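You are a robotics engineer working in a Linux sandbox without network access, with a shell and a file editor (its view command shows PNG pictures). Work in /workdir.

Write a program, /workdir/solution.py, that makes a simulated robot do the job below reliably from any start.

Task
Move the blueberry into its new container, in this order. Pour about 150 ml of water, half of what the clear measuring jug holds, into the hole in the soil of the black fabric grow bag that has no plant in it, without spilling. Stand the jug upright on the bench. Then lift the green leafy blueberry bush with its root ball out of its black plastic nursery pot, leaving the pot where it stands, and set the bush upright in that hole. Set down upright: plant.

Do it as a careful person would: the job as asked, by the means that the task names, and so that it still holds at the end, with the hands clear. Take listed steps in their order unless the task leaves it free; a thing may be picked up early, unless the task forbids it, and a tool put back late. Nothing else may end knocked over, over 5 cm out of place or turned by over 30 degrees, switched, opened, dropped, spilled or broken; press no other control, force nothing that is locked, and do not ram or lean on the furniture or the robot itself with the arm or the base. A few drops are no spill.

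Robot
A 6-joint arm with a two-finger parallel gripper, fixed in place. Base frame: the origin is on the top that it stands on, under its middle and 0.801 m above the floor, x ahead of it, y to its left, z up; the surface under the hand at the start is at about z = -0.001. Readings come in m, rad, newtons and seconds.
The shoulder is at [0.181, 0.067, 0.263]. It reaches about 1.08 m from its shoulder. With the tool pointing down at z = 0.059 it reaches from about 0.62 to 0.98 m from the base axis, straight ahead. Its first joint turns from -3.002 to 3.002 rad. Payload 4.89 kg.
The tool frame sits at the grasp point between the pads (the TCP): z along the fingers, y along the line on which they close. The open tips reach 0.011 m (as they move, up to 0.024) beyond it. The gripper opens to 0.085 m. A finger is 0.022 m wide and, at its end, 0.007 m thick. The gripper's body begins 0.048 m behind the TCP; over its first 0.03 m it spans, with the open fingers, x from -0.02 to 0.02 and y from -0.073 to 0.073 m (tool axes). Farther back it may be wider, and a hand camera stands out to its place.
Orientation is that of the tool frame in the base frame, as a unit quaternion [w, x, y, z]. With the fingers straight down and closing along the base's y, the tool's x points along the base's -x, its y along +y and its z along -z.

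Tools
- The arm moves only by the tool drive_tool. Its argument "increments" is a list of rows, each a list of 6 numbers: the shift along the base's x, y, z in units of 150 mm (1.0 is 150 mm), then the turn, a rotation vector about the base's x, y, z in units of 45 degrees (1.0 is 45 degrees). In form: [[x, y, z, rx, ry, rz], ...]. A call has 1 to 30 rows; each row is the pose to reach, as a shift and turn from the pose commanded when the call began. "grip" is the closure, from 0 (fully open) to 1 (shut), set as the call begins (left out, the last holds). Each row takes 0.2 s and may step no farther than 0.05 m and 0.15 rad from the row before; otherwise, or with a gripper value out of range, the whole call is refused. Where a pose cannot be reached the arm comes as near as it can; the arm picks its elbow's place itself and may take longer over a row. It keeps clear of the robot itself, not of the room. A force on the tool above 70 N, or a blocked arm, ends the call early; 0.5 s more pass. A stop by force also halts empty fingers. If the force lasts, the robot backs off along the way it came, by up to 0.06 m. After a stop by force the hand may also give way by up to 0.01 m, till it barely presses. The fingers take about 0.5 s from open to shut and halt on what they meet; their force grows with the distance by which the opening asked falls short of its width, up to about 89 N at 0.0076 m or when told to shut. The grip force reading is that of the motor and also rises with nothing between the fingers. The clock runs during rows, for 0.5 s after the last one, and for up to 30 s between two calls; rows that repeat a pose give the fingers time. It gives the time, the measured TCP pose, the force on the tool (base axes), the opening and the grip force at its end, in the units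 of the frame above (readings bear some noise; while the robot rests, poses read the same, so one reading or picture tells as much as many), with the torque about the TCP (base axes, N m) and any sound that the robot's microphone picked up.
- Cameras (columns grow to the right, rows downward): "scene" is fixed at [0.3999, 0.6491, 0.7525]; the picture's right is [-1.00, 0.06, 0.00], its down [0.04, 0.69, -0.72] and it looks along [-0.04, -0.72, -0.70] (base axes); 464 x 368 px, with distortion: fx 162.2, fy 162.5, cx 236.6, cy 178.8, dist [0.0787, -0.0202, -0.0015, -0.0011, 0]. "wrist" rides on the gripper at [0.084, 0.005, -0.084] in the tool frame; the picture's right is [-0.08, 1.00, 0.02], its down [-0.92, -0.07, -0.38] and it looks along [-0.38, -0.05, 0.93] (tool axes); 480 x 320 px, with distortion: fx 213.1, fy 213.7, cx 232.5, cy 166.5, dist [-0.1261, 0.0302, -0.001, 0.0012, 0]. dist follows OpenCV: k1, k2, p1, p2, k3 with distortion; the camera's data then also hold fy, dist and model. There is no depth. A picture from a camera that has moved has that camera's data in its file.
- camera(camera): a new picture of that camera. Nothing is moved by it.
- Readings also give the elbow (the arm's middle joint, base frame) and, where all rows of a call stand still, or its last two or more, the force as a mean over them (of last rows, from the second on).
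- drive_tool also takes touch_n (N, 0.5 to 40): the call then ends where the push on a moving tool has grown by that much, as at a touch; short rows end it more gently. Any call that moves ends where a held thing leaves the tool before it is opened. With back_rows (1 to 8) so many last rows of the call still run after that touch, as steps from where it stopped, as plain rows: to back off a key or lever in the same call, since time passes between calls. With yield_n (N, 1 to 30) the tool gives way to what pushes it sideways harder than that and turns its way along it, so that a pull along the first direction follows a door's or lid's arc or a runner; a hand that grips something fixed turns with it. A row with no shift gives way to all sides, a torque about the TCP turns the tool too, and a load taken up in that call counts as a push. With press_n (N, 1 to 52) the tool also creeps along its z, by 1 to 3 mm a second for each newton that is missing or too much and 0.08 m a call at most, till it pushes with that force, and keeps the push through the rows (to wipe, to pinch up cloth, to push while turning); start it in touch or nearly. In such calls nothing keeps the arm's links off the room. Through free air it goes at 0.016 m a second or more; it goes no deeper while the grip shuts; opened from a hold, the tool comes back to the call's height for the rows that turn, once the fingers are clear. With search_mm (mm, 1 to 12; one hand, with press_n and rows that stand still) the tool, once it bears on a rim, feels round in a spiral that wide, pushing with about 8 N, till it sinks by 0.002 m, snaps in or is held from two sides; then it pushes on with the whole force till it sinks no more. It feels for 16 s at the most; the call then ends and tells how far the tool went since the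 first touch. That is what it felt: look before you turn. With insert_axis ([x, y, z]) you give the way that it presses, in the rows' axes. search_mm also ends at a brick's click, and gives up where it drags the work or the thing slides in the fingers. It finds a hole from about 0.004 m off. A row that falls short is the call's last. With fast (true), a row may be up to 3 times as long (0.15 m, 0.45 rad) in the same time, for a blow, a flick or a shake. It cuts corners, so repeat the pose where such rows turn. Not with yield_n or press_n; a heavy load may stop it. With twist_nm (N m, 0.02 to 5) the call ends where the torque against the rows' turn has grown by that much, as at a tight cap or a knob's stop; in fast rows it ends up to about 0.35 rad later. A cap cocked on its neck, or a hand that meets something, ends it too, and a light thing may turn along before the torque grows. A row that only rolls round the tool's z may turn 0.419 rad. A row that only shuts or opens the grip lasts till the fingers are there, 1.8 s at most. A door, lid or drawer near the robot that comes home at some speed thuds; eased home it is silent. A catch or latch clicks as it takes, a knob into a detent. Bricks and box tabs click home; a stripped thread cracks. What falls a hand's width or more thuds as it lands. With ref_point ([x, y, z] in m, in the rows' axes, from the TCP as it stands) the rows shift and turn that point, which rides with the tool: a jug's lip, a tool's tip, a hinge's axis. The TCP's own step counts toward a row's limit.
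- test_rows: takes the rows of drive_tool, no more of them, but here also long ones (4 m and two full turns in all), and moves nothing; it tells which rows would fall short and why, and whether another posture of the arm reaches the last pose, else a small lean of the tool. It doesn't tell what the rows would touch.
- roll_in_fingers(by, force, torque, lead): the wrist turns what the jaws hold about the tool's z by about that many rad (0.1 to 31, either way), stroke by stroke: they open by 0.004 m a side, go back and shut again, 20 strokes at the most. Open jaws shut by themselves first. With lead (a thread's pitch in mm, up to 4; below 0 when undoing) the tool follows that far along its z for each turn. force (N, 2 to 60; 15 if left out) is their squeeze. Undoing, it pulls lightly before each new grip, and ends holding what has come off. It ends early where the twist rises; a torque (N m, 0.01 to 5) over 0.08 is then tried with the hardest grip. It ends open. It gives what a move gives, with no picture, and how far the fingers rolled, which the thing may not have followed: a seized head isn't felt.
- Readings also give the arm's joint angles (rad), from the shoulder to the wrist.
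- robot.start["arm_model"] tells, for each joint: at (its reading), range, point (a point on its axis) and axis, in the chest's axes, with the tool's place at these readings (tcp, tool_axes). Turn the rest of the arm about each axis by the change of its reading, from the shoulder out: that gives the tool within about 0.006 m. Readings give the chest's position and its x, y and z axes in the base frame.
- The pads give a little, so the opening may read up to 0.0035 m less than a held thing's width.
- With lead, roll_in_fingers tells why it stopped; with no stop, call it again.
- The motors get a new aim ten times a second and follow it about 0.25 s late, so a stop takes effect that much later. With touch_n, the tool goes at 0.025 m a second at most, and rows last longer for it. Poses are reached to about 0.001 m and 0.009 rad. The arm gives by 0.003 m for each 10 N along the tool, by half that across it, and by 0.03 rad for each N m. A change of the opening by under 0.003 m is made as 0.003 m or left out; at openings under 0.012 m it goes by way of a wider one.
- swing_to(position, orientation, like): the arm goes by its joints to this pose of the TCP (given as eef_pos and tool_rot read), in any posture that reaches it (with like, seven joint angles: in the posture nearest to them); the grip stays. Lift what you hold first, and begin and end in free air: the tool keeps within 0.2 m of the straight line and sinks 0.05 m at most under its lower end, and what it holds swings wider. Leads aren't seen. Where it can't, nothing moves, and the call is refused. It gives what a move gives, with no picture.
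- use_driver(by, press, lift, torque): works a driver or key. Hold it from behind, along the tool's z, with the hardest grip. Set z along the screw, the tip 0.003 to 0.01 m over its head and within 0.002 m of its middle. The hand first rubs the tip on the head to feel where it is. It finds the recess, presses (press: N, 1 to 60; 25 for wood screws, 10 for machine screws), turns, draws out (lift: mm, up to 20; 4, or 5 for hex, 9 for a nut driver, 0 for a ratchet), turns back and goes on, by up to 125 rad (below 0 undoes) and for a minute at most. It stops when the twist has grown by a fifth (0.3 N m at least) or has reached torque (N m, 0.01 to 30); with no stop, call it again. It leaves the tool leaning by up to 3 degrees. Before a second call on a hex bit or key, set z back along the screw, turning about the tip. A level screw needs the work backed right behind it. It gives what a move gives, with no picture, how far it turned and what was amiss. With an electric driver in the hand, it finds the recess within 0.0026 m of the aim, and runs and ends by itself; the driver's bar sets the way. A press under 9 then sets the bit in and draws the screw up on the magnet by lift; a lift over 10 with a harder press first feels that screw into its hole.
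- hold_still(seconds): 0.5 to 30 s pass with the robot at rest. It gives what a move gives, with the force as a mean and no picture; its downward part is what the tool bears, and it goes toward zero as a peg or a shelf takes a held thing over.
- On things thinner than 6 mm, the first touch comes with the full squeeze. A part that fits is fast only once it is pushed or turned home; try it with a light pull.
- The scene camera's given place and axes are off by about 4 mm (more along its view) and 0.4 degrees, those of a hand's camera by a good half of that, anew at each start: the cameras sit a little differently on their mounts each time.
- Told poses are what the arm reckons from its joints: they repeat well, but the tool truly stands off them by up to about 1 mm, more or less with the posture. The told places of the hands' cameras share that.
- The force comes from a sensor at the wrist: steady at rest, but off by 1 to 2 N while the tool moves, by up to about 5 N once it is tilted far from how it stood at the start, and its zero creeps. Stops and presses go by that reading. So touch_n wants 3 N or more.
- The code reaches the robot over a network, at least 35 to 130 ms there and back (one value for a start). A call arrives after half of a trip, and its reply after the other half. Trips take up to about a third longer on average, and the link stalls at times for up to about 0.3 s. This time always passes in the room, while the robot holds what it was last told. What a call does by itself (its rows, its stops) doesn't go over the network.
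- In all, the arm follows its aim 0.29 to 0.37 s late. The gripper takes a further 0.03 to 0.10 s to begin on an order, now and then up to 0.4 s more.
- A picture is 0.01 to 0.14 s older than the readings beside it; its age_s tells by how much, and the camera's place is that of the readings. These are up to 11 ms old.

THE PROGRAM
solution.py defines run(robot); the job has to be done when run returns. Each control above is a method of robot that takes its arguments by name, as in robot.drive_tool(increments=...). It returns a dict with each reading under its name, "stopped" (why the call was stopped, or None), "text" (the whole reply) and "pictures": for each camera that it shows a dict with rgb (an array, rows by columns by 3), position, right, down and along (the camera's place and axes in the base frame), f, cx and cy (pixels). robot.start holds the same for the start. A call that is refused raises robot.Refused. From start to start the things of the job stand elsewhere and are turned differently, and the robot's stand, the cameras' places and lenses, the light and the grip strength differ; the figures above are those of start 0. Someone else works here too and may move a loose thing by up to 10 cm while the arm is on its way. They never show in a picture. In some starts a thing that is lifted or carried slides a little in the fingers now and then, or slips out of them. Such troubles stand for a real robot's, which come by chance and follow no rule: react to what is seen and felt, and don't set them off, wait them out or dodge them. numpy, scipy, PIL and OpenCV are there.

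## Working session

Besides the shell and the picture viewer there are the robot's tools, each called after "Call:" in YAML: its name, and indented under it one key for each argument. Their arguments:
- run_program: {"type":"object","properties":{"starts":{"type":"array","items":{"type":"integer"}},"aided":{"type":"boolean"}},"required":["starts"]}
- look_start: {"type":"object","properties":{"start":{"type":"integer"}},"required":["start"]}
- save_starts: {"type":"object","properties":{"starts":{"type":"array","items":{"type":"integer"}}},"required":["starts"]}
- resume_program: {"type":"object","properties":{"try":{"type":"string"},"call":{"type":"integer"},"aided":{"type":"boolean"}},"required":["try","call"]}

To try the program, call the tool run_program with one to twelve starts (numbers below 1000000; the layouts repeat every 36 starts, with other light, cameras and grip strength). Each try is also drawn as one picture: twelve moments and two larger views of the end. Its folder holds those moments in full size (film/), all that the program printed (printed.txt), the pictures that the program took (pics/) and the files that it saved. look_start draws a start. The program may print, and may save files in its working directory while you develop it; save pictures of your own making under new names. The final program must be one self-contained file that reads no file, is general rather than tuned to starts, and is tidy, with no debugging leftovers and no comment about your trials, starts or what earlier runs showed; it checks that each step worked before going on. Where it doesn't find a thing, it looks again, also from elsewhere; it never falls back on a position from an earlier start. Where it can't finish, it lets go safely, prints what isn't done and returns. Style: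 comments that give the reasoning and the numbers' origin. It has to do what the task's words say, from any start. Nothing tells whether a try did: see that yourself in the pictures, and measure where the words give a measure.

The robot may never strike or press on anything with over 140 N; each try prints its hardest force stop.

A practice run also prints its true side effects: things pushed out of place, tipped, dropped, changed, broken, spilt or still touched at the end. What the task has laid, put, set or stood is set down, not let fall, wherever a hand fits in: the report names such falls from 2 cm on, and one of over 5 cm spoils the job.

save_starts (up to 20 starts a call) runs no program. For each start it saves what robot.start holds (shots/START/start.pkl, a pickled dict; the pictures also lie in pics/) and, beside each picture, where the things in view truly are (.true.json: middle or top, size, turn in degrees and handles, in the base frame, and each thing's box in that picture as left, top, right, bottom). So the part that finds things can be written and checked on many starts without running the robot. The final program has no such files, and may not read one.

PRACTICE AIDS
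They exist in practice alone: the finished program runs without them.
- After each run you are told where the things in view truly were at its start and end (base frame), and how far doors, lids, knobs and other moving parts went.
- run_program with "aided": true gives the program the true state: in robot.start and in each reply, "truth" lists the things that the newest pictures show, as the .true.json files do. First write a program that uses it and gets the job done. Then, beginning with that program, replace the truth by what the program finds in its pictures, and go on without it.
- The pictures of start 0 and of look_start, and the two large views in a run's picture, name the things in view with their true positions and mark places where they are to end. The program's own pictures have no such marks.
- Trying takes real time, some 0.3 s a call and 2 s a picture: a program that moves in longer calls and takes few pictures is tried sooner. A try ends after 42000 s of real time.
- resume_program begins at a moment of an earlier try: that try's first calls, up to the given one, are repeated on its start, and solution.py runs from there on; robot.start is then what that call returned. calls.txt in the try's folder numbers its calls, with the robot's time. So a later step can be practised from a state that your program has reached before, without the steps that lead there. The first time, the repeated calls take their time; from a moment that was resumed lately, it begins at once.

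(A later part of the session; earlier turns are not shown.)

```bash
cd /workdir && sed -n 400,860p solution.py
```

```text
    def scene(self):
        return View(self.robot.camera(camera="scene")["pictures"]["scene"])

    def look_at(self, target, sights, wrist):
        """A picture for each sight: (azimuth from the arm's bearing, pitch, distance).

        Where the arm cannot stand so, it takes the nearest sight that it can, if any."""
        nudges = sorted(product(np.arange(-0.6, 0.7, 0.1), np.arange(-0.4, 0.3, 0.08)),
                        key=np.linalg.norm)
        views, outward = [], bearing(target - self.arm.root)
        for azimuth, pitch, distance in sights:
            for aside, steeper in nudges:
                pose = self.camera_pose(target, outward + azimuth + aside, pitch + steeper, distance, wrist)
                if self.margin([pose], wrist) > 0.025 and self.travel(pose, wrist):
                    views.append(self.look())
                    break
        return views


# ---------------------------------------------------------------- pictures

GRAIN = 0.015       # slope of log brightness per pixel that noise and the bench's speckle reach


class View:
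    """A picture with its camera.  Things are found by reading it where their models would show."""

    def __init__(self, picture, pose=None, opening=None):
        self.pose, self.position = pose, np.array(picture["position"], float)
        self.axes = np.column_stack([picture[k] for k in ("right", "down", "along")])
        self.focal = np.array([picture["f"], picture.get("fy", picture["f"])])
        self.middle = np.array([picture["cx"], picture["cy"]])
        self.distortion = picture.get("dist", [0.0] * 5)
        # In logarithms, exposure and colour cast are offsets.  The pale bench sets the zero.
        colour = np.log(cv2.GaussianBlur(picture["rgb"].astype(np.float32), (0, 0), 0.7) + 6)
        grey = colour.mean(2)
        low, high = np.percentile(grey, [80, 97])
        self.colour = colour - np.median(colour[(grey >= low) & (grey <= high)], 0)
        if opening is not None:
            self.colour[self.fingers(pose, opening)] = np.nan
        self.light = self.colour.mean(2)
        # Scaled by the steepest slope nearby, so that hard shadows don't outweigh clear plastic.
        slope = np.dstack(np.gradient(self.light)[::-1])
        steepest = cv2.dilate(np.nan_to_num(np.sum(slope ** 2, 2)), np.ones((5, 5)))
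        self.slope = slope / np.sqrt(steepest + GRAIN ** 2)[..., None]

    def fingers(self, pose, opening):
        """Where the gripper hides the view; its parts are outlined in the tool's y and z."""
        mask = np.zeros(self.colour.shape[:2], np.uint8)
        half = opening / 2
        finger = [(half, 0.026), (half + 0.011, 0.026), (half - 0.006, -0.03), (half + 0.038, -0.02)]
        link = [(half - 0.006, -0.02), (half + 0.038, -0.015), (0.08, -0.06), (0.0, -0.06)]
        palm = [(0, -0.044), (0.08, -0.044), (0, -0.08), (0.08, -0.08)]
        for part, side in product((finger, link, palm), (1, -1)):
            corners = pose[0] + [[x, side * y, z] for y, z in part for x in (-0.014, 0.02)] @ pose[1].T
            cv2.fillConvexPoly(mask, cv2.convexHull(self.project(corners, 9.0).astype(np.int32)), 1)
        return cv2.dilate(mask, np.ones((5, 5))) > 0

    def project(self, points, widest=2.0):
        """Pixels; far outside the picture for what lies behind or beyond the lens model's range."""
        x, y, z = np.moveaxis((points - self.position) @ self.axes, -1, 0)
        x, y = x / np.maximum(z, 1e-3), y / np.maximum(z, 1e-3)
        k1, k2, p1, p2, k3 = self.distortion
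        r2 = np.minimum(x * x + y * y, 4.0)
        gain = 1 + r2 * (k1 + r2 * (k2 + r2 * k3))
        bent = np.stack([x * gain + 2 * p1 * x * y + p2 * (r2 + 2 * x * x),
                         y * gain + 2 * p2 * x * y + p1 * (r2 + 2 * y * y)], -1)
        return np.where((np.hypot(x, y) < widest)[..., None], bent * self.focal + self.middle, -1e4)

    @staticmethod
    def read(image, pixels):
        """The image at these pixels; NaN where it shows nothing."""
        column = pixels.reshape(-1, 1, 2).astype(np.float32)
        parts = [cv2.remap(image, column[i:i + 30000], None, cv2.INTER_LINEAR, borderValue=(np.nan,) * 4)
                 for i in range(0, len(column), 30000)]
        return np.concatenate(parts).reshape(pixels.shape[:-1] + image.shape[2:])

    def at(self, image, points):
        return self.read(image, self.project(points))

    def edge(self, points, tangents):
        """For an outline that runs anticlockwise: 1 where it is darker inside, -1 where lighter."""
        pixels = self.project(points)
        along = self.project(points + 1e-3 * tangents) - pixels
        along /= np.linalg.norm(along, axis=-1, keepdims=True) + 1e-9
        slope = np.nan_to_num(self.read(self.slope, pixels))
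        across = slope[..., 1] * along[..., 0] - slope[..., 0] * along[..., 1]
        return across ** 5 / (np.sum(slope ** 2, -1) + 1e-6) ** 1.5     # drops fast with the angle

    def azimuths(self, places):
        """For each place, the direction in which the camera stands."""
        return bearing((self.position - places).T)[:, None]

    def arc(self, centres, radius, middle=0.0, half=np.pi):
        """The edge along part of level circles; middle is 0 for the near side, pi for the far one."""
        angles = self.azimuths(centres) + middle + np.linspace(-half, half, int(14 * half))
        points = centres[:, None] + np.reshape(radius, (-1, 1, 1)) * heading(angles)
        return self.edge(points, heading(angles + np.pi / 2)).mean(1)

    def flanks(self, feet, radius, flare, low, high):
        """The edges, right and left, along the outline of upright cones between two heights."""
        z = np.linspace(low, high, 12)[:, None]
        at_eye = radius + flare * (self.position[2] - feet[:, 2])
        grazing = np.arccos(np.clip(at_eye / apart(self.position, feet), -1, 1))[:, None]
        outs = [(side, heading(self.azimuths(feet) + side * grazing)) for side in (1, -1)]
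        return np.array([self.edge(feet[:, None] + (radius + flare * z) * out + z * UP,
                                   side * (UP + flare * out)).mean(1) for side, out in outs])


def search(score, guess, reach, step, rounds=3):
    """(parameters, score) of the best fit: on a grid round the guess, then on finer ones."""
    best, step = np.array(guess, float), np.array(step, float) * np.ones(len(guess))
    counts = np.round(np.array(reach) / step).astype(int)
    for _ in range(rounds + 1):
        grid = best + step * np.array(list(product(*[range(-n, n + 1) for n in counts])))
        scores = score(grid)
        best, step, counts = grid[np.argmax(scores)], step / 2, np.minimum(counts, 2)
    return best, scores.max()


def camera_error(views):
    """How far the hand camera sits off its told place (tool axes), from the open fingertips."""
    # The outline in mm: the pad's lower edge, its end, and the top of the tip.
    lines = np.array([[[-8.4, 42.5, -22], [-8.4, 42.5, 4]], [[-5, 42.5, 11.2], [8, 42.5, 11.2]],
                      [[10.7, 44, 11.2], [10.7, 48.5, 11.2]]]) / 1000
    lines = np.vstack([lines, lines[:, ::-1] * [1, -1, 1]])
    points = np.linspace(lines[:, 0], lines[:, 1], 5).reshape(-1, 3)
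    tangents = np.tile([unit(a - b) for a, b in lines], (5, 1))

    def score(errors):
        return np.mean([v.edge(v.pose[0] + (points - errors[:, None]) @ v.pose[1].T, tangents @ v.pose[1].T)
                        for v in views], (0, 2))

    return search(score, [0, 0, 0], 0.012, 0.001)[0]


def bench_spots(room, step):
    """A grid over all that the arm could reach."""
    x, y = np.mgrid[-0.4:1.25:step, -1.2:1.2:step].reshape(2, -1)
    return np.column_stack([x, y, np.full(len(x), room.bench)])[np.abs(np.hypot(x, y) - 0.75) < 0.5]


def ring(radius, height=0.0, count=16):
    return radius * heading(np.arange(count) * 2 * np.pi / count) + height * UP


def peaks(spots, scores, spacing, count):
    """The best spots, no two of them nearer than spacing."""
    scores, found = np.nan_to_num(scores, nan=-np.inf), []
    while len(found) < count and scores.max() > -1e9:
        found.append(spots[np.argmax(scores)])
        scores[apart(spots, found[-1]) < spacing] = -np.inf
    return found


def average(values, axis, least=0.5):
    """The mean of what was seen; NaN where that is less than this share."""
    seen = np.isfinite(values)
    share = seen.mean(axis)
    return np.where(share >= least, np.where(seen, values, 0).mean(axis) / np.maximum(share, 1e-9), np.nan)


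# ---------------------------------------------------------------- finding the jug

def jug_radius(height):
    return JUG_RADIUS + JUG_FLARE * height


class Jug(namedtuple("Jug", "foot yaw level")):
    @property
    def pose(self):
        return self.foot, turn(self.yaw * UP)

    @property
    def water(self):
        return 1e6 * np.pi * (jug_radius(self.level) ** 3 - JUG_RADIUS ** 3) / (3 * JUG_FLARE)


def jug_outline(view, feet, level):
    """How well the wall, the water's far edge and the bottom's near edge fit a jug at each foot."""
    outside = JUG_RADIUS + JUG_WALL
    surface = feet + np.reshape(level, (-1, 1)) * UP
    return (view.flanks(feet, outside, JUG_FLARE, 0.01, 0.12).mean(0)
            + view.arc(surface, jug_radius(level), np.pi, 1.4)
            + 0.5 * view.arc(feet, outside, 0.0, 1.1)) / 2.5


def spot_jug(views, room):
    """Where the jug may stand, the likeliest first, be it before or after the pour."""
    spots = bench_spots(room, 0.008)
    scores = [np.mean([jug_outline(view, spots, level) for view in views], 0) for level in (0.021, 0.038)]
    return peaks(spots, np.max(scores, 0), 0.05, 6)


def handle_outline(view, foot, yaws):
    """How well both sides of the handle, a bent bar of oval section, fit each yaw."""
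    line = np.vstack([np.linspace(a, b, int(np.linalg.norm(b - a) / 0.004), endpoint=False)
                      for a, b in zip(HANDLE_LINE, HANDLE_LINE[1:])])
    centres = foot + line[:, :1] * heading(yaws)[:, None] + line[:, 1:] * UP
    along, across = unit(np.gradient(centres, axis=1)), heading(yaws + np.pi / 2)[:, None]
    thick, wide = HANDLE_SECTION[0] * np.cross(across, along), HANDLE_SECTION[1] * across
    sideways = np.cross(centres - view.position, along)
    a, b = (np.sum(sideways * axis, 2, keepdims=True) for axis in (thick, wide))
    outline = (a * thick + b * wide) / np.hypot(a, b)
    return np.mean([view.edge(centres + side * outline, side * along) for side in (1, -1)], (0, 2))


def printed_scale(view, foot, yaws):
    """How well the red scale on the wall fits each yaw; these go evenly once round."""
    tone = view.colour @ np.float32([-0.5, 0.75, 0.75])
    heights = (SCALE_MARKS + [[0], [0.0055], [-0.0055]])[..., None, None]
    on, over, under = view.at(tone, foot + (jug_radius(heights) + 0.0035) * heading(yaws) + heights * UP)
    ink = np.nan_to_num(np.tanh(np.maximum(np.minimum(over, under) - on, 0) / 0.05))
    sight = unit(flat(view.position - foot) - JUG_RADIUS * heading(yaws))
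    ink *= np.abs(np.sum(sight * heading(yaws), 1)) > 0.3       # edge-on, the wall tells nothing

    def inked(marks, first, last):
        steps = range(first * len(yaws) // 360, last * len(yaws) // 360)
        return np.mean([np.roll(ink[marks].mean(0), -step) for step in steps], 0)

    # In degrees from the handle: all marks begin at -111; every second one runs on into its number.
    every, short, long = slice(None), slice(0, None, 2), slice(1, None, 2)
    blank = inked(every, -123, -113) + (inked(short, -99, -77) + inked(slice(-1), -75, -65)) / 2
    return (inked(every, -111, -101) + inked(long, -101, -77) - blank) / 2


def fit_jug(views, guess):
    """(jug, score, lead of the best yaw over its next) from pictures taken round it."""
    (x, y, _, surface), quality = search(
        lambda p: np.mean([jug_outline(view, p[:, :3], p[:, 3] - p[:, 2]) for view in views], 0),
        [*guess, 0.036], [0.027, 0.027, 0, 0.033], 0.003)
    # Bottom and level show most sharply from the side, and in one picture their errors cancel.
    low = min(views, key=lambda view: view.position[2])
    foot = search(lambda p: low.arc(p, JUG_RADIUS + JUG_WALL, 0.0, 1.1),
                  [x, y, 0], [0, 0, 0.015], 0.0005)[0]
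    surface = search(lambda p: low.arc(p, jug_radius(surface - foot[2]), np.pi, 1.4),
                     [x, y, surface], [0, 0, 0.004], 0.0005)[0]
    yaws = np.radians(np.arange(0, 360, 0.5))
    handle = ndimage.maximum_filter1d([handle_outline(view, foot, yaws) for view in views], 3, mode="wrap")
    fits = np.mean(handle + [printed_scale(view, foot, yaws) for view in views], 0)
    fits = ndimage.gaussian_filter1d(fits, 1, mode="wrap")
    jug = Jug(foot, yaws[np.argmax(fits)], surface[2] - foot[2])
    rival = max(fits[np.abs(wrap(yaws - jug.yaw)) > 0.2].max(), 0.03)
    return jug, min(quality, jug_outline(low, foot[None], jug.level)[0]), fits.max() / rival


def jug_unmoved(view, jug):
    """Whether the water's round edge shows where it should in a picture from above."""
    surface, score = search(lambda p: view.arc(p, jug_radius(jug.level), np.pi, 2.0),
                            jug.foot + jug.level * UP, [0.02, 0.02, 0], 0.002, rounds=2)
    return score > 0.24 and apart(surface, jug.foot) < 0.01


# ---------------------------------------------------------------- finding bag, pot and canes

def fit_hole(views, guess, reach):
    """(foot, contrast) from above: a lit ring of soil between the hole's wall and the fabric."""
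    def contrast(view, feet):
        a, b, c, d = (view.at(view.light, feet[:, None] + ring(radius, SOIL_HEIGHT, 40)) for radius in
                      (HOLE_RADIUS, HOLE_RADIUS + 0.013, SOIL_RADIUS - 0.007, SOIL_RADIUS + 0.007))
        return np.nan_to_num(np.clip(np.minimum(b - a, c - d), -0.5, 1) * (b < -1)).mean(1)

    return search(lambda feet: sum(contrast(view, feet) for view in views), guess, [reach, reach, 0], 0.005)


def spot_bag(views, room):
    """(foot, contrast) of the best ring of bare soil in the places that are dark all over."""
    spots = bench_spots(room, 0.02)
    mouth = np.vstack([ring(0.05, 0.21, 6), ring(0.1, 0.21, 12), ring(0.15, 0.21)])
    dark = [average(view.at(np.clip(-2 - 2 * view.colour.max(2), 0, 1), spots[:, None] + mouth), 1)
            for view in views]
    darkest = peaks(spots, np.nansum(np.subtract(dark, 0.5), 0), 0.1, 6)
    return max((fit_hole(views, spot, 0.08) for spot in darkest), key=lambda fit: fit[1])


def foliage(view):
    """1 for the yellowish green of leaves, 0 for grey, brown and the bluer green of paint."""
    red, green, blue = np.moveaxis(view.colour, 2, 0)
    leaf = np.clip(5 * (green - blue - 0.15), 0, 1) * np.clip(4 - 14 * np.abs(green - red - 0.15), 0, 1)
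    return cv2.GaussianBlur(leaf, (7, 7), 0)        # bridges the gaps between leaves


def spot_bush(views, room):
    """(foot, litres) of the greatest space above pot height that looks leafy in nearly all views."""
    spots = bench_spots(room, 0.02)
    column = np.arange(POT_HEIGHT + 0.05, BUSH_HEIGHT, 0.02)[:, None] * UP
    leafy = np.array([view.at(foliage(view), spots[:, None] + column) for view in views])
    litres = 0.008 * np.sum(np.sum(leafy > 0.3, 0) - 2 * np.sum(leafy <= 0.3, 0) >= 2, 1)
    foot = spots[np.argmax(litres)]
    for _ in range(4):
        near = litres * (apart(spots, foot) < BUSH_RADIUS + 0.05)
        foot = np.average(spots, 0, near + 1e-12)
    return foot, near.sum()


def crown_share(view, foot):
    """The share of leaves where the upper canes of an upright bush at foot would show."""
    crown = np.vstack([ring(0.04, height) for height in np.linspace(0.3, 0.42, 7)])
    return np.nan_to_num(view.at(foliage(view), foot + crown)).mean()


def fit_pot(views, guess, reach):
    """(foot, score) of the black cone, by its flanks and the near sides of its foot and mouth."""
    def outline(feet):
        # The glossy flanks mirror the bench along their last 3 mm, and the rim is rolled.
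        return np.mean([view.flanks(feet, POT_FOOT - 0.003, POT_FLARE, 0.015, 0.14).sum(0)
                        + view.arc(feet + (POT_HEIGHT - 0.003) * UP, POT_RADIUS, 0.0, 1.1)
                        + view.arc(feet, POT_FOOT, 0.0, 1.1) for view in views], 0) / 4

    return search(outline, guess, [reach, reach, 0.006], [0.003, 0.003, 0.006])


def spot_canes(views, middle):
    """Where bare canes cross the level through middle: thin dark lines that all views agree on."""
    def ridges(view):
        tone = view.colour @ np.float32([-0.7, 1, 0.2])     # low for brown; higher for leaf and wall
        left, right = (np.roll(tone, by, 1) - tone for by in (2, -2))       # a cane is 3 px wide
        return np.nan_to_num(np.tanh((left + right + np.minimum(left, right)) / 0.24))

    x, y = np.meshgrid(*[np.arange(-0.1, 0.1, 0.001)] * 2)
    level, rises = np.dstack([x, y, 0 * x]), np.linspace(-0.03, 0.03, 17)
    maps = [ridges(view) for view in views]
    # Canes fan out as if from a point 0.3 m lower, give or take a slope of 0.2.
    slices = [np.nan_to_num([view.at(ridge, middle + level * (1 + z / 0.3) + z * UP)
                             for view, ridge in zip(views, maps)]).mean(0) for z in rises]
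    scores = np.max([np.mean([cv2.warpAffine(cut, np.float32([[1, 0, a * z], [0, 1, b * z]]), cut.shape)
                              for cut, z in zip(slices, 1000 * rises)], 0)
                     for a, b in product(np.linspace(-0.21, 0.21, 7), repeat=2)], 0).ravel()
    # Canes score 0.4 and more, chance alignments of leaves under 0.2.
    return peaks(middle + level.reshape(-1, 3), np.where(scores > 0.28, scores, np.nan), 0.02, 12)


def container_shift(before, now, foot, radius):
    """How far a black container has moved between two pictures of the fixed camera."""
    points = foot + np.vstack([ring(r, 0.03, 60) for r in np.arange(radius - 0.08, radius + 0.05, 0.01)])
    was, black = (np.clip(-1.2 - view.light, 0, 0.4) for view in (before, now))     # shadows stay lighter
    was = before.at(was, points)

    def likeness(shifts):
        return -np.nan_to_num(np.abs(now.at(black, points + shifts[:, None]) - was), nan=0.1).mean(1)

    shift, best = search(likeness, [0, 0, 0], [0.12, 0.12, 0], 0.01)
    # Where the arm merely hides it, no shift gives a good match.
    moved = np.linalg.norm(shift) > 0.012 and best > max(0.6 * likeness(np.zeros((1, 3)))[0], -0.1)
    return shift if moved else np.zeros(3)


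# ---------------------------------------------------------------- looking round

# Sights, as Hand.look_at takes them; each later group is for a second look from elsewhere.
JUG_SIGHTS = ([(1.0, 0.9, 0.26), (0.35, 0.65, 0.27), (-0.35, 0.42, 0.27), (-1.3, 0.8, 0.25)],
              [(-1.7, 0.65, 0.27), (-0.85, 0.55, 0.27), (-0.1, 1.1, 0.27), (0.75, 0.55, 0.27)])
POT_SIGHTS = ([(-0.5, 0.45, 0.42), (-1.0, 0.4, 0.38), (-1.5, 0.4, 0.38)],
              [(-1.7, 0.5, 0.42), (-1.25, 0.35, 0.42), (-0.75, 0.35, 0.42)])
HOLE_SIGHTS = [(0.0, 1.45, 0.45)], [(-0.6, 1.3, 0.48)]
CANE_SIGHTS = [(azimuth, 0.2, 0.315) for azimuth in np.linspace(-0.6, 0.3, 9)]


def overlook(hand, bearings):
    """Pictures of the bench from high above it."""
    poses = [(flat(hand.arm.root) + 0.52 * heading(angle) + (BUSH_HEIGHT + 0.1) * UP,
              pointing(angle, np.pi / 2) @ turn(np.pi * UP)) for angle in bearings]
    return [hand.look() for pose in poses if hand.travel(pose, WRIST_UNDER)]


def survey(hand):
    """Find bag, bush and jug, and with them the room that the arm has."""
    room, pictures = hand.room, hand.robot.start["pictures"]
    views = [View(pictures["scene"]), View(pictures["wrist"], hand.pose, hand.opening)]
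    hand.move([shifted(hand.pose, max(BUSH_HEIGHT + 0.08 - hand.pose[0][2], 0) * UP)])
    hand.grip(WIDE_OPEN)
    room.things = {"unseen": (np.zeros(3), 2.0, BUSH_HEIGHT)}
    for bearings in ((0.25, -0.2, -0.65), (-1.1, -0.4, 0.05, 0.7, 1.15)):
        views += overlook(hand, bearings)
        (hole, contrast), (bush, litres) = spot_bag(views[1:], room), spot_bush(views, room)
        if contrast > 0.12 and litres > 3:      # other dark places give 0.08 at most; the bush, 8 litres
            break
    else:
        raise GiveUp("the empty grow bag and the bush were not both found")
    room.things = {"bag": (hole, BAG_RADIUS, BAG_HEIGHT), "bush": (bush, BUSH_RADIUS, BUSH_HEIGHT),
                   "jug": (spot_jug(views, room)[0], JUG_REACH, JUG_HEIGHT)}
    find_containers(hand)
    hand.calibrate()


def drift(hand, name, radius):
    """How far the bag or the pot has been moved since it was last seen; the room follows suit."""
    now = hand.scene()
    shift = container_shift(hand.room.pictured[name], now, hand.room.place(name), radius)
    if shift.any():
        hand.room.put(name, hand.room.place(name) + shift)
        hand.room.pictured[name] = now
    return shift


def find_containers(hand):
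    """Measure bag and pot from close by; after a poor fit, again from elsewhere."""
    def measured(name, fit, views, least):
        foot, score = fit(views, room.place(name), 0.13) if views else (None, 0)
        if score > least:
            room.put(name, foot)
        return score > least

    room = hand.room
    hand.grip(WIDE_OPEN)
    for hole_sights, pot_sights in zip(2 * HOLE_SIGHTS, 2 * POT_SIGHTS):
        above = hand.look_at(room.place("bag") + SOIL_HEIGHT * UP, hole_sights, WRIST_UNDER)
        room.pictured = dict.fromkeys(("bag", "bush"), hand.scene())    # here the arm hides neither
        beside = hand.look_at(room.place("bush") + 0.11 * UP, pot_sights, WRIST_UNDER)
        # The least scores lie midway between those of true fits and of the best false ones.
        if all([not drift(hand, "bush", POT_RADIUS).any(),
                measured("bag", fit_hole, above, 0.13), measured("bush", fit_pot, beside, 0.24)]):
            return
    raise GiveUp("the bag and the pot could not both be made out from close by")


def find_jug(hand):
    """The upright jug with its water level, from close by; if it has gone, search the bench."""
    room, tried = hand.room, []
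    hand.grip(WIDE_OPEN)
    for _ in range(4):
        guess, views = room.place("jug"), []
        for sights, needed in zip(JUG_SIGHTS, (1.8, 1.3)):
            views += hand.look_at(guess + 0.09 * UP, sights, WRIST_UNDER)
            if len(views) >= 2:
                jug, score, lead = fit_jug(views, guess)
                if score > 0.18 and lead > needed:      # a jug scores 0.3 to 0.5, clutter 0.1
                    room.bench = jug.foot[2]
                    room.put("jug", jug.foot)
                    return jug
        tried.append(guess)
        spots = spot_jug(overlook(hand, (0.5, 0.0, -0.5)) + [hand.scene()], room)
        room.put("jug", next(spot for spot in spots if np.sum(apart(np.array(tried), spot) < 0.02) < 2))
    raise GiveUp("no upright jug with water in it was found")


def free_bench(hand, jug):
    """A test of whether the bench is pale and bare from the jug to a spot."""
    views = [View(hand.robot.start["pictures"]["scene"]), hand.scene()]     # shaded in different places
    bare = [np.float32((view.light > -0.75) & (np.ptp(view.colour, 2) < 0.3)) for view in views]

    def is_free(spot):
        points = np.linspace(jug.foot, spot, 8)[:, None] + np.vstack([ring(0.03), ring(0.065)])
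        seen = np.any([view.at(image, points) > 0.5 for view, image in zip(views, bare)], 0)
        clear = seen | (apart(points, jug.foot) < JUG_REACH)
        roomy = all(apart(spot, foot) > radius + JUG_REACH + 0.05
                    for name, (foot, radius, _) in hand.room.things.items() if name != "jug")
        return roomy and clear[-1].mean() > 0.95 and clear.mean() > 0.9     # it may pass over a stain

    return is_free


def find_canes(hand, height):
    """(point, azimuth of approach) for the canes that the fingers can get at, the handiest first."""
    middle = hand.room.place("bush") + height * UP
    views = hand.look_at(middle, CANE_SIGHTS, WRIST_OVER)
    canes = spot_canes(views, middle) if len(views) >= 4 else []
    outward, found = bearing(middle - hand.arm.root), []
    for cane in sorted(canes, key=lambda cane: abs(wrap(bearing(middle - cane) - outward))):
        # Pointing at the bush's axis, the fingers bear its weight without being prised apart.
        radial = bearing(middle - cane)
```

```bash
cd /workdir && sed -n 860,1311p solution.py
```

```text
        radial = bearing(middle - cane)
        for azimuth in radial + np.sign(wrap(outward - radial)) * np.radians([0, 4, 8, 12, 16]):
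            ahead, aside, _ = (np.subtract(canes, cane) @ turn(azimuth * UP)).T
            if 0.02 < apart(cane, middle) < 0.07 and np.sum((ahead < 0.02) & (np.abs(aside) < 0.018)) == 1:
                found.append((cane, azimuth))
    return found


# ---------------------------------------------------------------- pouring

PINCH_HEIGHT = 0.109    # deep, to leave room for sliding; the rim stays 12 mm short of the palm
PINCH_OPENING = 0.04
OVER_RIM = 0.075 * UP   # from the pinch to where the fingertips are clear of the rim
CARRY_HEIGHT = BAG_HEIGHT + 0.05
STEEPEST_POUR = np.radians(74)      # leaves a third of the usual filling
DRAIN_TIME = 4.0        # for the stream to die away
POUR_EDGE = -0.0615     # x of the weir: short of the lip, as water heaps up in the narrow spout
LIGHTEST_JUG = 1.6      # little more than the weight of the water that stays in it
NEAR_ENOUGH = 20        # a shortfall not worth another pour; levels read to about 6 ml


def wall_pinch(angle, lean, camera_side):
    """The tool's pose in the jug frame, astride the wall at this angle from the handle."""
    down = np.array([[0.0, camera_side, 0], [camera_side, 0, 0], [0, 0, -1]])
    axes = turn([0, JUG_FLARE, 0]) @ turn([camera_side * lean, 0, 0]) @ down
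    height = PINCH_HEIGHT + 0.015 * lean        # a leaning palm hangs lower on one side
    return compose((np.zeros(3), turn(angle * UP)), (np.array([jug_radius(height), 0, height]), axes))


def water_kept(tilt):
    """What stays in the jug at this tilt: all that lies lower than the spout."""
    z = np.linspace(0, JUG_HEIGHT, 200)
    radius = jug_radius(z)
    edge = POUR_EDGE + (JUG_LIP[2] - z) / np.tan(tilt)
    angle = np.arccos(np.clip(-edge / radius, -1, 1))
    return 1e6 * np.mean(radius ** 2 * (angle - np.sin(2 * angle) / 2)) * (z[-1] - z[0])


def tilt_keeping(water):
    return brentq(lambda tilt: water_kept(tilt) - max(water, 10), 0.3, 1.55)


def pouring_pose(hole, azimuth, tilt):
    """The jug tilted towards azimuth, its lip over the hole, as low as the bag's rim allows."""
    axes = turn((azimuth + np.pi) * UP) @ turn([0, -tilt, 0])
    heel = min((axes @ ([-JUG_RADIUS, 0, 0] - JUG_LIP))[2], 0)
    lowest = np.interp(tilt, [0, 1], [CARRY_HEIGHT, BAG_HEIGHT + 0.025])
    lip = hole - 0.02 * heading(azimuth) + (lowest - heel) * UP     # the stream arcs forward
    return lip - axes @ JUG_LIP, axes


def carry_way(room, jug, goal, spin, low):
    """Upright jug poses from its place to goal: round the bush, and high only near the bag."""
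    way = []
    for s in (1 - np.cos(np.linspace(0, np.pi, 30))) / 2:       # eased, so that nothing slops
        spot = flat(jug.foot + s * (goal - jug.foot))
        off = flat(spot - room.place("bush"))
        spot += unit(off) * max(0.0, BUSH_RADIUS + 0.21 - np.linalg.norm(off)) * min(1, 4 * s, 4 - 4 * s)
        beside = apart(spot, room.place("bag")) - BAG_RADIUS - JUG_REACH
        height = np.interp(beside, [0.03, 0.2], [CARRY_HEIGHT, low])
        way.append((spot + (room.bench + height) * UP, turn((jug.yaw + s * spin) * UP)))
    return way


def holding(jug_poses, pinch):
    return [compose(pose, pinch) for pose in jug_poses]


def pinch_margin(hand, jug, pinch):
    at = compose(jug.pose, pinch)
    return hand.margin([shifted(at, OVER_RIM), at], WRIST_UNDER, ["jug"])


def pouring_choices(hand):
    """(margin, pinch, azimuth) for the pinches and directions in which the arm can pour."""
    hole, choices = hand.room.place("bag"), []
    # Fingers along the wall's slope seat themselves; beside the spout they stay dry.
    for angle in np.radians([-90, 90, -65, 65, -110, 110]):
        for camera_side in (1, -1):
            pinch, found = wall_pinch(angle, 0.0, camera_side), []
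            for azimuth in np.radians(np.arange(0, 360, 10)):
                poses = [pouring_pose(hole, azimuth, t) for t in np.linspace(STEEPEST_POUR, 0, 8)]
                found.append((hand.margin(holding(poses, pinch), WRIST_UNDER, ["jug"]), azimuth))
            choices += [(m, pinch, azimuth) for m, azimuth in sorted(found)[-2:] if m > 0.02]
    return sorted(choices, key=lambda choice: -choice[0])


def plan_pour(hand, jug, choices, least=0.025):
    """The best (pinch, azimuth, way) for the jug as it stands, or None."""
    hole, best = hand.room.place("bag"), None
    for margin, pinch, azimuth in choices:
        if margin <= least or pinch_margin(hand, jug, pinch) <= least:
            continue
        short = wrap(azimuth + np.pi - jug.yaw)
        for spin in (short, short - 2 * np.pi * np.sign(short)):
            way = carry_way(hand.room, jug, pouring_pose(hole, azimuth, 0.0)[0], spin, 0.05)
            poses = holding([shifted(jug.pose, OVER_RIM), jug.pose] + way, pinch)
            worst = min(margin, hand.margin(poses, WRIST_UNDER, ["jug"]))
            if worst > least:
                least, best = worst, (pinch, azimuth, way)
                break
    return best


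def plan_fetch(hand, jug, choices, is_free):
    """(pinch, way) that stands an awkwardly placed jug where it can be taken for pouring."""
    inward = bearing(hand.arm.root - jug.foot)
    spots = [jug.foot + distance * heading(inward + side)
             for distance in (0.06, 0.12, 0.18, 0.24, 0.3) for side in (0, -0.5, 0.5, -1.2, 1.2)]
    spots = [jug.foot] + [spot for spot in spots if is_free(spot)]
    # A leaning hand reaches farther but holds less surely, so it comes last.
    for lean in (0.0, 0.25, 0.5, 0.7):
        pinches = [wall_pinch(angle, lean, camera_side) for camera_side in (1, -1)
                   for angle in np.radians([-90, 90, -55, 55, -125, 125])]
        rated = sorted(((pinch_margin(hand, jug, p), p) for p in pinches), key=lambda r: -r[0])
        pinches = [pinch for margin, pinch in rated if margin > 0.025]
        for spot in spots if pinches else []:
            for spin in np.radians([0, -45, 45, -90, 90, -135, 135]):
                way = carry_way(hand.room, jug, spot, spin, 0.02)
                for pinch in pinches:
                    if hand.margin(holding([jug.pose] + way[::3], pinch), WRIST_UNDER, ["jug"]) > 0.02:
                        moved = jug._replace(foot=spot, yaw=jug.yaw + spin)
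                        if (pinch_margin(hand, moved, pinch) > 0.02
                                and plan_pour(hand, moved, choices, 0.04)):
                            return pinch, way
                        break
    raise GiveUp("the jug stands where the arm cannot take it")


def take_jug(hand, jug, pinch, confirmed):
    """Pinch the wall.  False, with the hand clear again, if the jug is not where it was seen."""
    at = compose(jug.pose, pinch)
    above = shifted(at, OVER_RIM)
    if not hand.travel(shifted(above, 0.02 * UP), WRIST_UNDER) and not hand.travel(above, WRIST_UNDER):
        raise GiveUp("no clear way to the jug")
    if not confirmed and not jug_unmoved(hand.look(), jug):
        return False
    hand.grip(PINCH_OPENING)
    hand.move([above])
    if hand.follow([at], touch=4):
        hand.grip(0.0)
        hand.holding = 0.002 < hand.opening < 0.012     # the wall, and its curve across the pads
    if not hand.holding:
        leave_jug(hand)
    return hand.holding


def leave_jug(hand):
    hand.release(PINCH_OPENING)
    hand.move([shifted(hand.pose, OVER_RIM)], speed=0.08)


def stand_jug(hand, pinch):
    """Lower the jug until the bench bears it, however far it may have slid, and let go."""
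    hanging = hand.upward_force()
    lowest = hand.room.bench + pinch[0][2] - 0.015
    for _ in range(4):
        hand.follow([shifted(hand.pose, (lowest - hand.pose[0][2]) * UP)], speed=0.02, touch=5)
        hand.follow([shifted(hand.pose, -0.0015 * UP)])     # a stop by touch leaves it barely resting
        if hand.upward_force() > hanging + LIGHTEST_JUG:
            break
    hand.release(PINCH_OPENING)
    # The squeezed wall may cling to a pad.  A dip parts them, and a short rise tells whether it has.
    resting, empty = hand.pose, np.inf
    for dip in (0.005, 0.009, 0.02, 0.03):
        hand.follow([shifted(resting, -dip * UP)], touch=10)
        empty = min(empty, hand.upward_force(0.5))      # a deep dip may rest the palm on the rim
        hand.move([shifted(resting, 0.012 * UP)], speed=0.04)
        if hand.upward_force() > empty - LIGHTEST_JUG:
            hand.move([shifted(resting, OVER_RIM)], speed=0.08)
            return
    hand.move([resting], speed=0.02)
    raise GiveUp("the jug clings to a finger")


def pour(hand, jug, plan, keep):
    """With the jug pinched: carry it to the hole, tilt it till keep is left, and stand it back."""
    def tilting(first, last):
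        return holding([pouring_pose(hand.room.place("bag"), azimuth, tilt)
                        for tilt in np.linspace(first, last, 10)], pinch)

    pinch, azimuth, way = plan
    hover = compose(shifted(jug.pose, 0.05 * UP), pinch)
    brink = tilt_keeping(jug.water) - 0.15              # well short of the first drop
    steepest = min(tilt_keeping(keep), STEEPEST_POUR)
    hand.move([hover], speed=0.05)
    hand.move(holding(way, pinch))
    drift(hand, "bag", BAG_RADIUS)
    hand.move(tilting(0, brink), spin=0.3)
    hand.move(tilting(brink, steepest), spin=0.06)      # slowly, for a thin stream
    hand.rest(DRAIN_TIME)
    hand.move(tilting(steepest, 0), spin=0.3)
    hand.move(holding(way[::-1], pinch))
    hand.move([hover], speed=0.1)
    stand_jug(hand, pinch)


def water_hole(hand):
    """Pour, read the level, and pour again if that was too little."""
    choices = pouring_choices(hand)
    if not choices:
        raise GiveUp("the arm cannot tilt the jug over the hole")
    jug, pours, confirmed = find_jug(hand), 0, False
    full = jug.water
    keep = full - (150 + full / 2) / 2      # between "150 ml" and "half", where they differ
    for _ in range(10):
        plan, taken = plan_pour(hand, jug, choices), False
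        pinch, *_, way = plan or plan_fetch(hand, jug, choices, free_bench(hand, jug))
        try:
            taken = take_jug(hand, jug, pinch, confirmed)
            if taken and plan:
                # A jug that slides also sags in the fingers, so each further pour goes a little steeper.
                pour(hand, jug, plan, keep - 8 * pours)
                pours += 1
            elif taken:
                hand.move(holding(way, pinch), speed=0.06)
                stand_jug(hand, pinch)
        except Slipped:
            leave_jug(hand)
        hand.room.put("jug", compose(hand.pose, inverse(pinch))[0])
        last, jug = jug, find_jug(hand)
        confirmed = not taken and apart(jug.foot, last.foot) < 0.005
        if jug.water < keep + NEAR_ENOUGH:
            return f"Poured {full - jug.water:.0f} ml of {full:.0f} ml and stood the jug on the bench."
    raise GiveUp("the jug could not be held and poured")


# ---------------------------------------------------------------- transplanting

CANE_HEIGHT = 0.403     # the bare stretch above the thick foliage and below the leafy tips
CANE_OPENING = 0.02     # wider jaws close on the cane's leaves instead of parting them
CANE_PITCH = -0.12      # square to a cane that leans outwards
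FIRM, GENTLE = 24, 58   # squeeze: more than the bush's weight, well under the 70 N that crush a cane
STIFFNESS = 2300        # of arm and fingers together, up and down, with the tool level


def tipped(pose, foot, share):
    """The tool pose with the bush tipped over its far edge; at share 1 it would hang so.

    Held off its axis, the bush must swing until its weight is under the fingers.  Leading
    it there while it still stands keeps it from dragging the pot or scraping the hole."""
    offset = flat(foot - pose[0])
    angle = np.arctan2(np.linalg.norm(offset) - 0.005, pose[0][2] - foot[2] - BUSH_MASS_HEIGHT)
    edge = foot + BALL_FOOT * unit(offset)
    rotation = turn(np.cross(UP, unit(offset)) * angle * share)
    return edge + rotation @ (pose[0] - edge), rotation @ pose[1]


def backed(pose, distance):
    return shifted(pose, -distance * pose[1][:, 2])


def lifting_way(room, grasp, planted):
    """Tool poses from the hanging bush in its pot to the hanging bush over the hole."""
    start = tipped(grasp, room.place("bush"), 1)
    end = tipped(planted, room.place("bag") + HOLE_FLOOR * UP, 1)
    spin, way = turn_between(start[1], end[1]), []
    # 45 mm to spare over pot and bag, as the cane may slide until a bend catches in the pads.
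    over_pot, over_bag = POT_HEIGHT + 0.045, BAG_HEIGHT + 0.045
    for across, turned, lift in ((0, 0, 0.02), (0, 0, 0.1), (0, 0.35, over_pot),
                                 (0.2, 0.55, over_bag), (1, 1, over_bag)):
        way.append((start[0] + across * flat(end[0] - start[0]) + lift * UP,
                    turn(spin * turned) @ start[1]))
    return way + [shifted(end, 0.05 * UP)]


def plan_planting(hand, grasp):
    """(margin, tool pose with the bush upright in the hole), for the bush's best turn there."""
    room, best = hand.room, (-1.0, None)
    on_bush = shifted(grasp, -room.place("bush"))
    for spin in np.radians(np.arange(-120, 121, 4)):
        planted = compose((room.place("bag") + HOLE_FLOOR * UP, turn(spin * UP)), on_bush)
        margin = hand.margin([backed(planted, 0.075), planted], WRIST_OVER, ["bush"])
        if margin > max(best[0], 0):
            margin = min(margin, hand.margin(lifting_way(room, grasp, planted), WRIST_OVER, ["bush"]))
            best = max(best, (margin, planted), key=lambda b: b[0])
    return best


def plan_transplant(hand, canes):
    """(grasp, planted) for the first of the canes and approaches that the arm can manage, or None."""
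    for point, azimuth in canes:
        grasp = backed((point, pointing(azimuth, CANE_PITCH)), 0.008)   # shut pads reach past the TCP
        if hand.margin([backed(grasp, 0.16), grasp], WRIST_OVER, ["bush"]) > 0.02:
            margin, planted = plan_planting(hand, grasp)
            if margin > 0.005:
                return grasp, planted
    return None


def grip_gently(hand):
    """Close on the cane.  On thin things the squeeze comes out unevenly, so go by its reading."""
    for attempt in range(8):
        hand.grip(0.0)
        if not 0.0015 < hand.opening < 0.008:       # nothing, or a bunch of twigs
            return False
        if hand.strongest > GENTLE:
            hand.grip(0.002)                        # the least opening that does not mean "shut"
        if FIRM - 1.5 * attempt < hand.squeeze <= GENTLE:
            return True
        hand.grip(CANE_OPENING)
    return False


def leave_cane(hand):
    """Open, and back out along the fingers, feeling for twigs that catch on the hand."""
    hand.release(CANE_OPENING)
    start = hand.pose
    far = next((d for d in (0.2, 0.16, 0.13, 0.11, 0.09)
                if hand.margin([start, backed(start, d)], WRIST_OVER, ["bush"]) > 0), 0.075)
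    for up, left in ((0, 0), (-8, 0), (8, 0), (0, -7), (0, 7), (-16, 0), (-25, 0)):
        aside = start[1] @ [up / 1000, left / 1000, 0]
        gone = (start[0] - hand.pose[0]) @ start[1][:, 2]
        hand.follow([shifted(backed(start, max(gone - 0.02, 0)), aside)], speed=0.03)
        if hand.follow([shifted(backed(start, far), aside)], touch=3.5):
            return
    if np.linalg.norm(hand.pose[0] - start[0]) < 0.06:
        raise GiveUp("a twig has caught on the open hand")


def take_cane(hand, grasp):
    """Grip the cane.  The empty hand's force reading, or None if the cane was not gripped."""
    if not hand.travel(backed(grasp, 0.16), WRIST_OVER):
        raise GiveUp("no clear way to the bush")
    hand.grip(CANE_OPENING)
    free = hand.upward_force()
    for pose in (backed(grasp, 0.12), backed(grasp, 0.06), grasp):
        if not hand.follow([pose], touch=3.5) or drift(hand, "bush", POT_RADIUS).any():
            return None         # a push of 5 N up here would tip the bush over
    hand.holding = grip_gently(hand)
    return free if hand.holding else None


def carry_bush(hand, grasp, planted, free):
    """Lift the bush out of its pot and carry it over the hole.  Its weight."""
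    pot, way = hand.room.place("bush"), lifting_way(hand.room, grasp, planted)
    hand.move([shifted(tipped(grasp, pot, s), 0.02 * s * UP) for s in (0.5, 1)], speed=0.03)
    hand.move(way[:3], speed=0.05, spin=0.15)
    weight = free - hand.upward_force(2.0)
    if weight < 5:
        raise Slipped
    # From here on the weight tells the hold: a cane that leaves the pads still hangs by its twigs.
    hand.holding = False
    hand.move(way[3:5], speed=0.07, spin=0.15)
    if free - hand.upward_force(2.0) < 0.5 * weight:        # the pause also lets the swing die down
        raise Slipped
    return weight


def lower_bush(hand, landing, free, weight):
    """Lower the hanging bush into the hole.  Whether the hole's floor took it."""
    hand.move([shifted(landing, rise * UP) for rise in (hand.pose[0][2] - landing[0][2], 0.16)], speed=0.06)
    hand.rest(2.0)
    for _ in range(8):          # the ball may brush the hole's wall on its way down
        hand.follow([shifted(landing, -0.03 * UP)], touch=0.3 * weight)
        borne = (free - hand.upward_force()) / weight
        if hand.pose[0][2] < landing[0][2] + 0.06 and borne < 0.8:
            return True
        if borne < 0.3:         # it stands on the soil beside the hole
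            break
    hand.move([shifted(landing, 0.18 * UP)], speed=0.04)
    return False


def set_bush(hand, planted, free, weight):
    """Bring the hanging bush down on the hole's floor, then stand it up and unload it."""
    planted = shifted(planted, drift(hand, "bag", BAG_RADIUS))
    floor = hand.room.place("bag") + HOLE_FLOOR * UP
    # A cane that has slid behind the pads hangs a pad's length nearer to the hand.
    for ahead in (0.03, 0.015, 0.045) if hand.opening < 0.001 else (0.0, 0.02, -0.02):
        shift = ahead * unit(flat(planted[1][:, 2]))
        landing = shifted(tipped(planted, floor, 1), shift)
        if lower_bush(hand, landing, free, weight):
            break
    else:
        raise GiveUp("the root ball does not reach the bottom of the hole")
    planted, floor = shifted(planted, shift + (hand.pose[0][2] - landing[0][2]) * UP), floor + shift
    for share in (0.75, 0.5, 0.25, 0.0, 0.0):
        hand.move([tipped(planted, floor, share)], speed=0.03)
        borne = free - hand.upward_force(0.5)
        planted = shifted(planted, np.clip((0.6 * weight * share - borne) / STIFFNESS, -0.006, 0.006) * UP)
    hand.move([planted], speed=0.03)


def turn_aside(hand):
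    """So near the base the hand cannot back far away from the bush: turn the whole arm aside."""
    root = hand.arm.root
    side = np.sign(np.cross(hand.room.place("bag") - root, hand.pose[0] - root)[2]) or 1.0
    arc = [compose((root, turn(side * angle * UP)), shifted(hand.pose, -root))
           for angle in np.linspace(0, 0.6, 13)]
    hand.follow(takewhile(lambda pose: hand.margin([pose], WRIST_OVER, ["bush"]) > 0, arc), speed=0.08)


def transplant(hand):
    room, misses = hand.room, 0
    for _ in range(7):
        find_containers(hand)
        # After a miss, try a little lower or higher, in case a leaf was in the way.
        plan = plan_transplant(hand, find_canes(hand, CANE_HEIGHT + (0, -0.004, 0.004, 0)[misses % 4]))
        free = plan and take_cane(hand, plan[0])
        if free is None:
            misses += 1
        else:
            grasp, planted = plan
            try:
                set_bush(hand, planted, free, carry_bush(hand, grasp, planted, free))
                break
            except Slipped:
                if apart(hand.pose[0], room.place("bush")) > POT_RADIUS:
                    raise GiveUp("the bush fell out of the fingers")
                # Twigs may still hang on the hand: leave by the way it came, which sets them back.
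                hand.follow([tipped(grasp, room.place("bush"), 1)], speed=0.03)
                hand.release(CANE_OPENING)
                hand.follow([tipped(grasp, room.place("bush"), s) for s in (0.5, 0)], speed=0.03)
        if plan:
            leave_cane(hand)
    else:
        raise GiveUp("no cane of the bush could be found and held")
    leave_cane(hand)
    views = [hand.look()]
    turn_aside(hand)
    floor = room.place("bag") + HOLE_FLOOR * UP
    if np.mean([crown_share(view, floor) for view in views + [hand.scene()]]) < 0.25:
        raise GiveUp("the bush is not seen upright over the hole")
    return "Set the bush upright in the hole."


# ---------------------------------------------------------------- the job

def let_go(hand):
    """After a failure: take anything held back the way it came, open, and draw the fingers out."""
    hand.holding = False
    if hand.opening < 0.012:
        hand.follow(hand.trail[::-1], spin=0.2, touch=12)      # it lands early if it has slid
        if hand.wrist == WRIST_OVER:
            leave_cane(hand)
        else:
            leave_jug(hand)


def run(robot):
    hand = Hand(robot, Room())
    todo = {"pouring water into the hole": water_hole, "setting the bush in the hole": transplant}
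    try:
        survey(hand)
        for name, step in list(todo.items()):
            print(step(hand))
            del todo[name]
    except (GiveUp, robot.Refused) as trouble:
        print(f"Not done: {' and '.join(todo)} ({trouble}).")
        with suppress(GiveUp, robot.Refused):
            let_go(hand)
```

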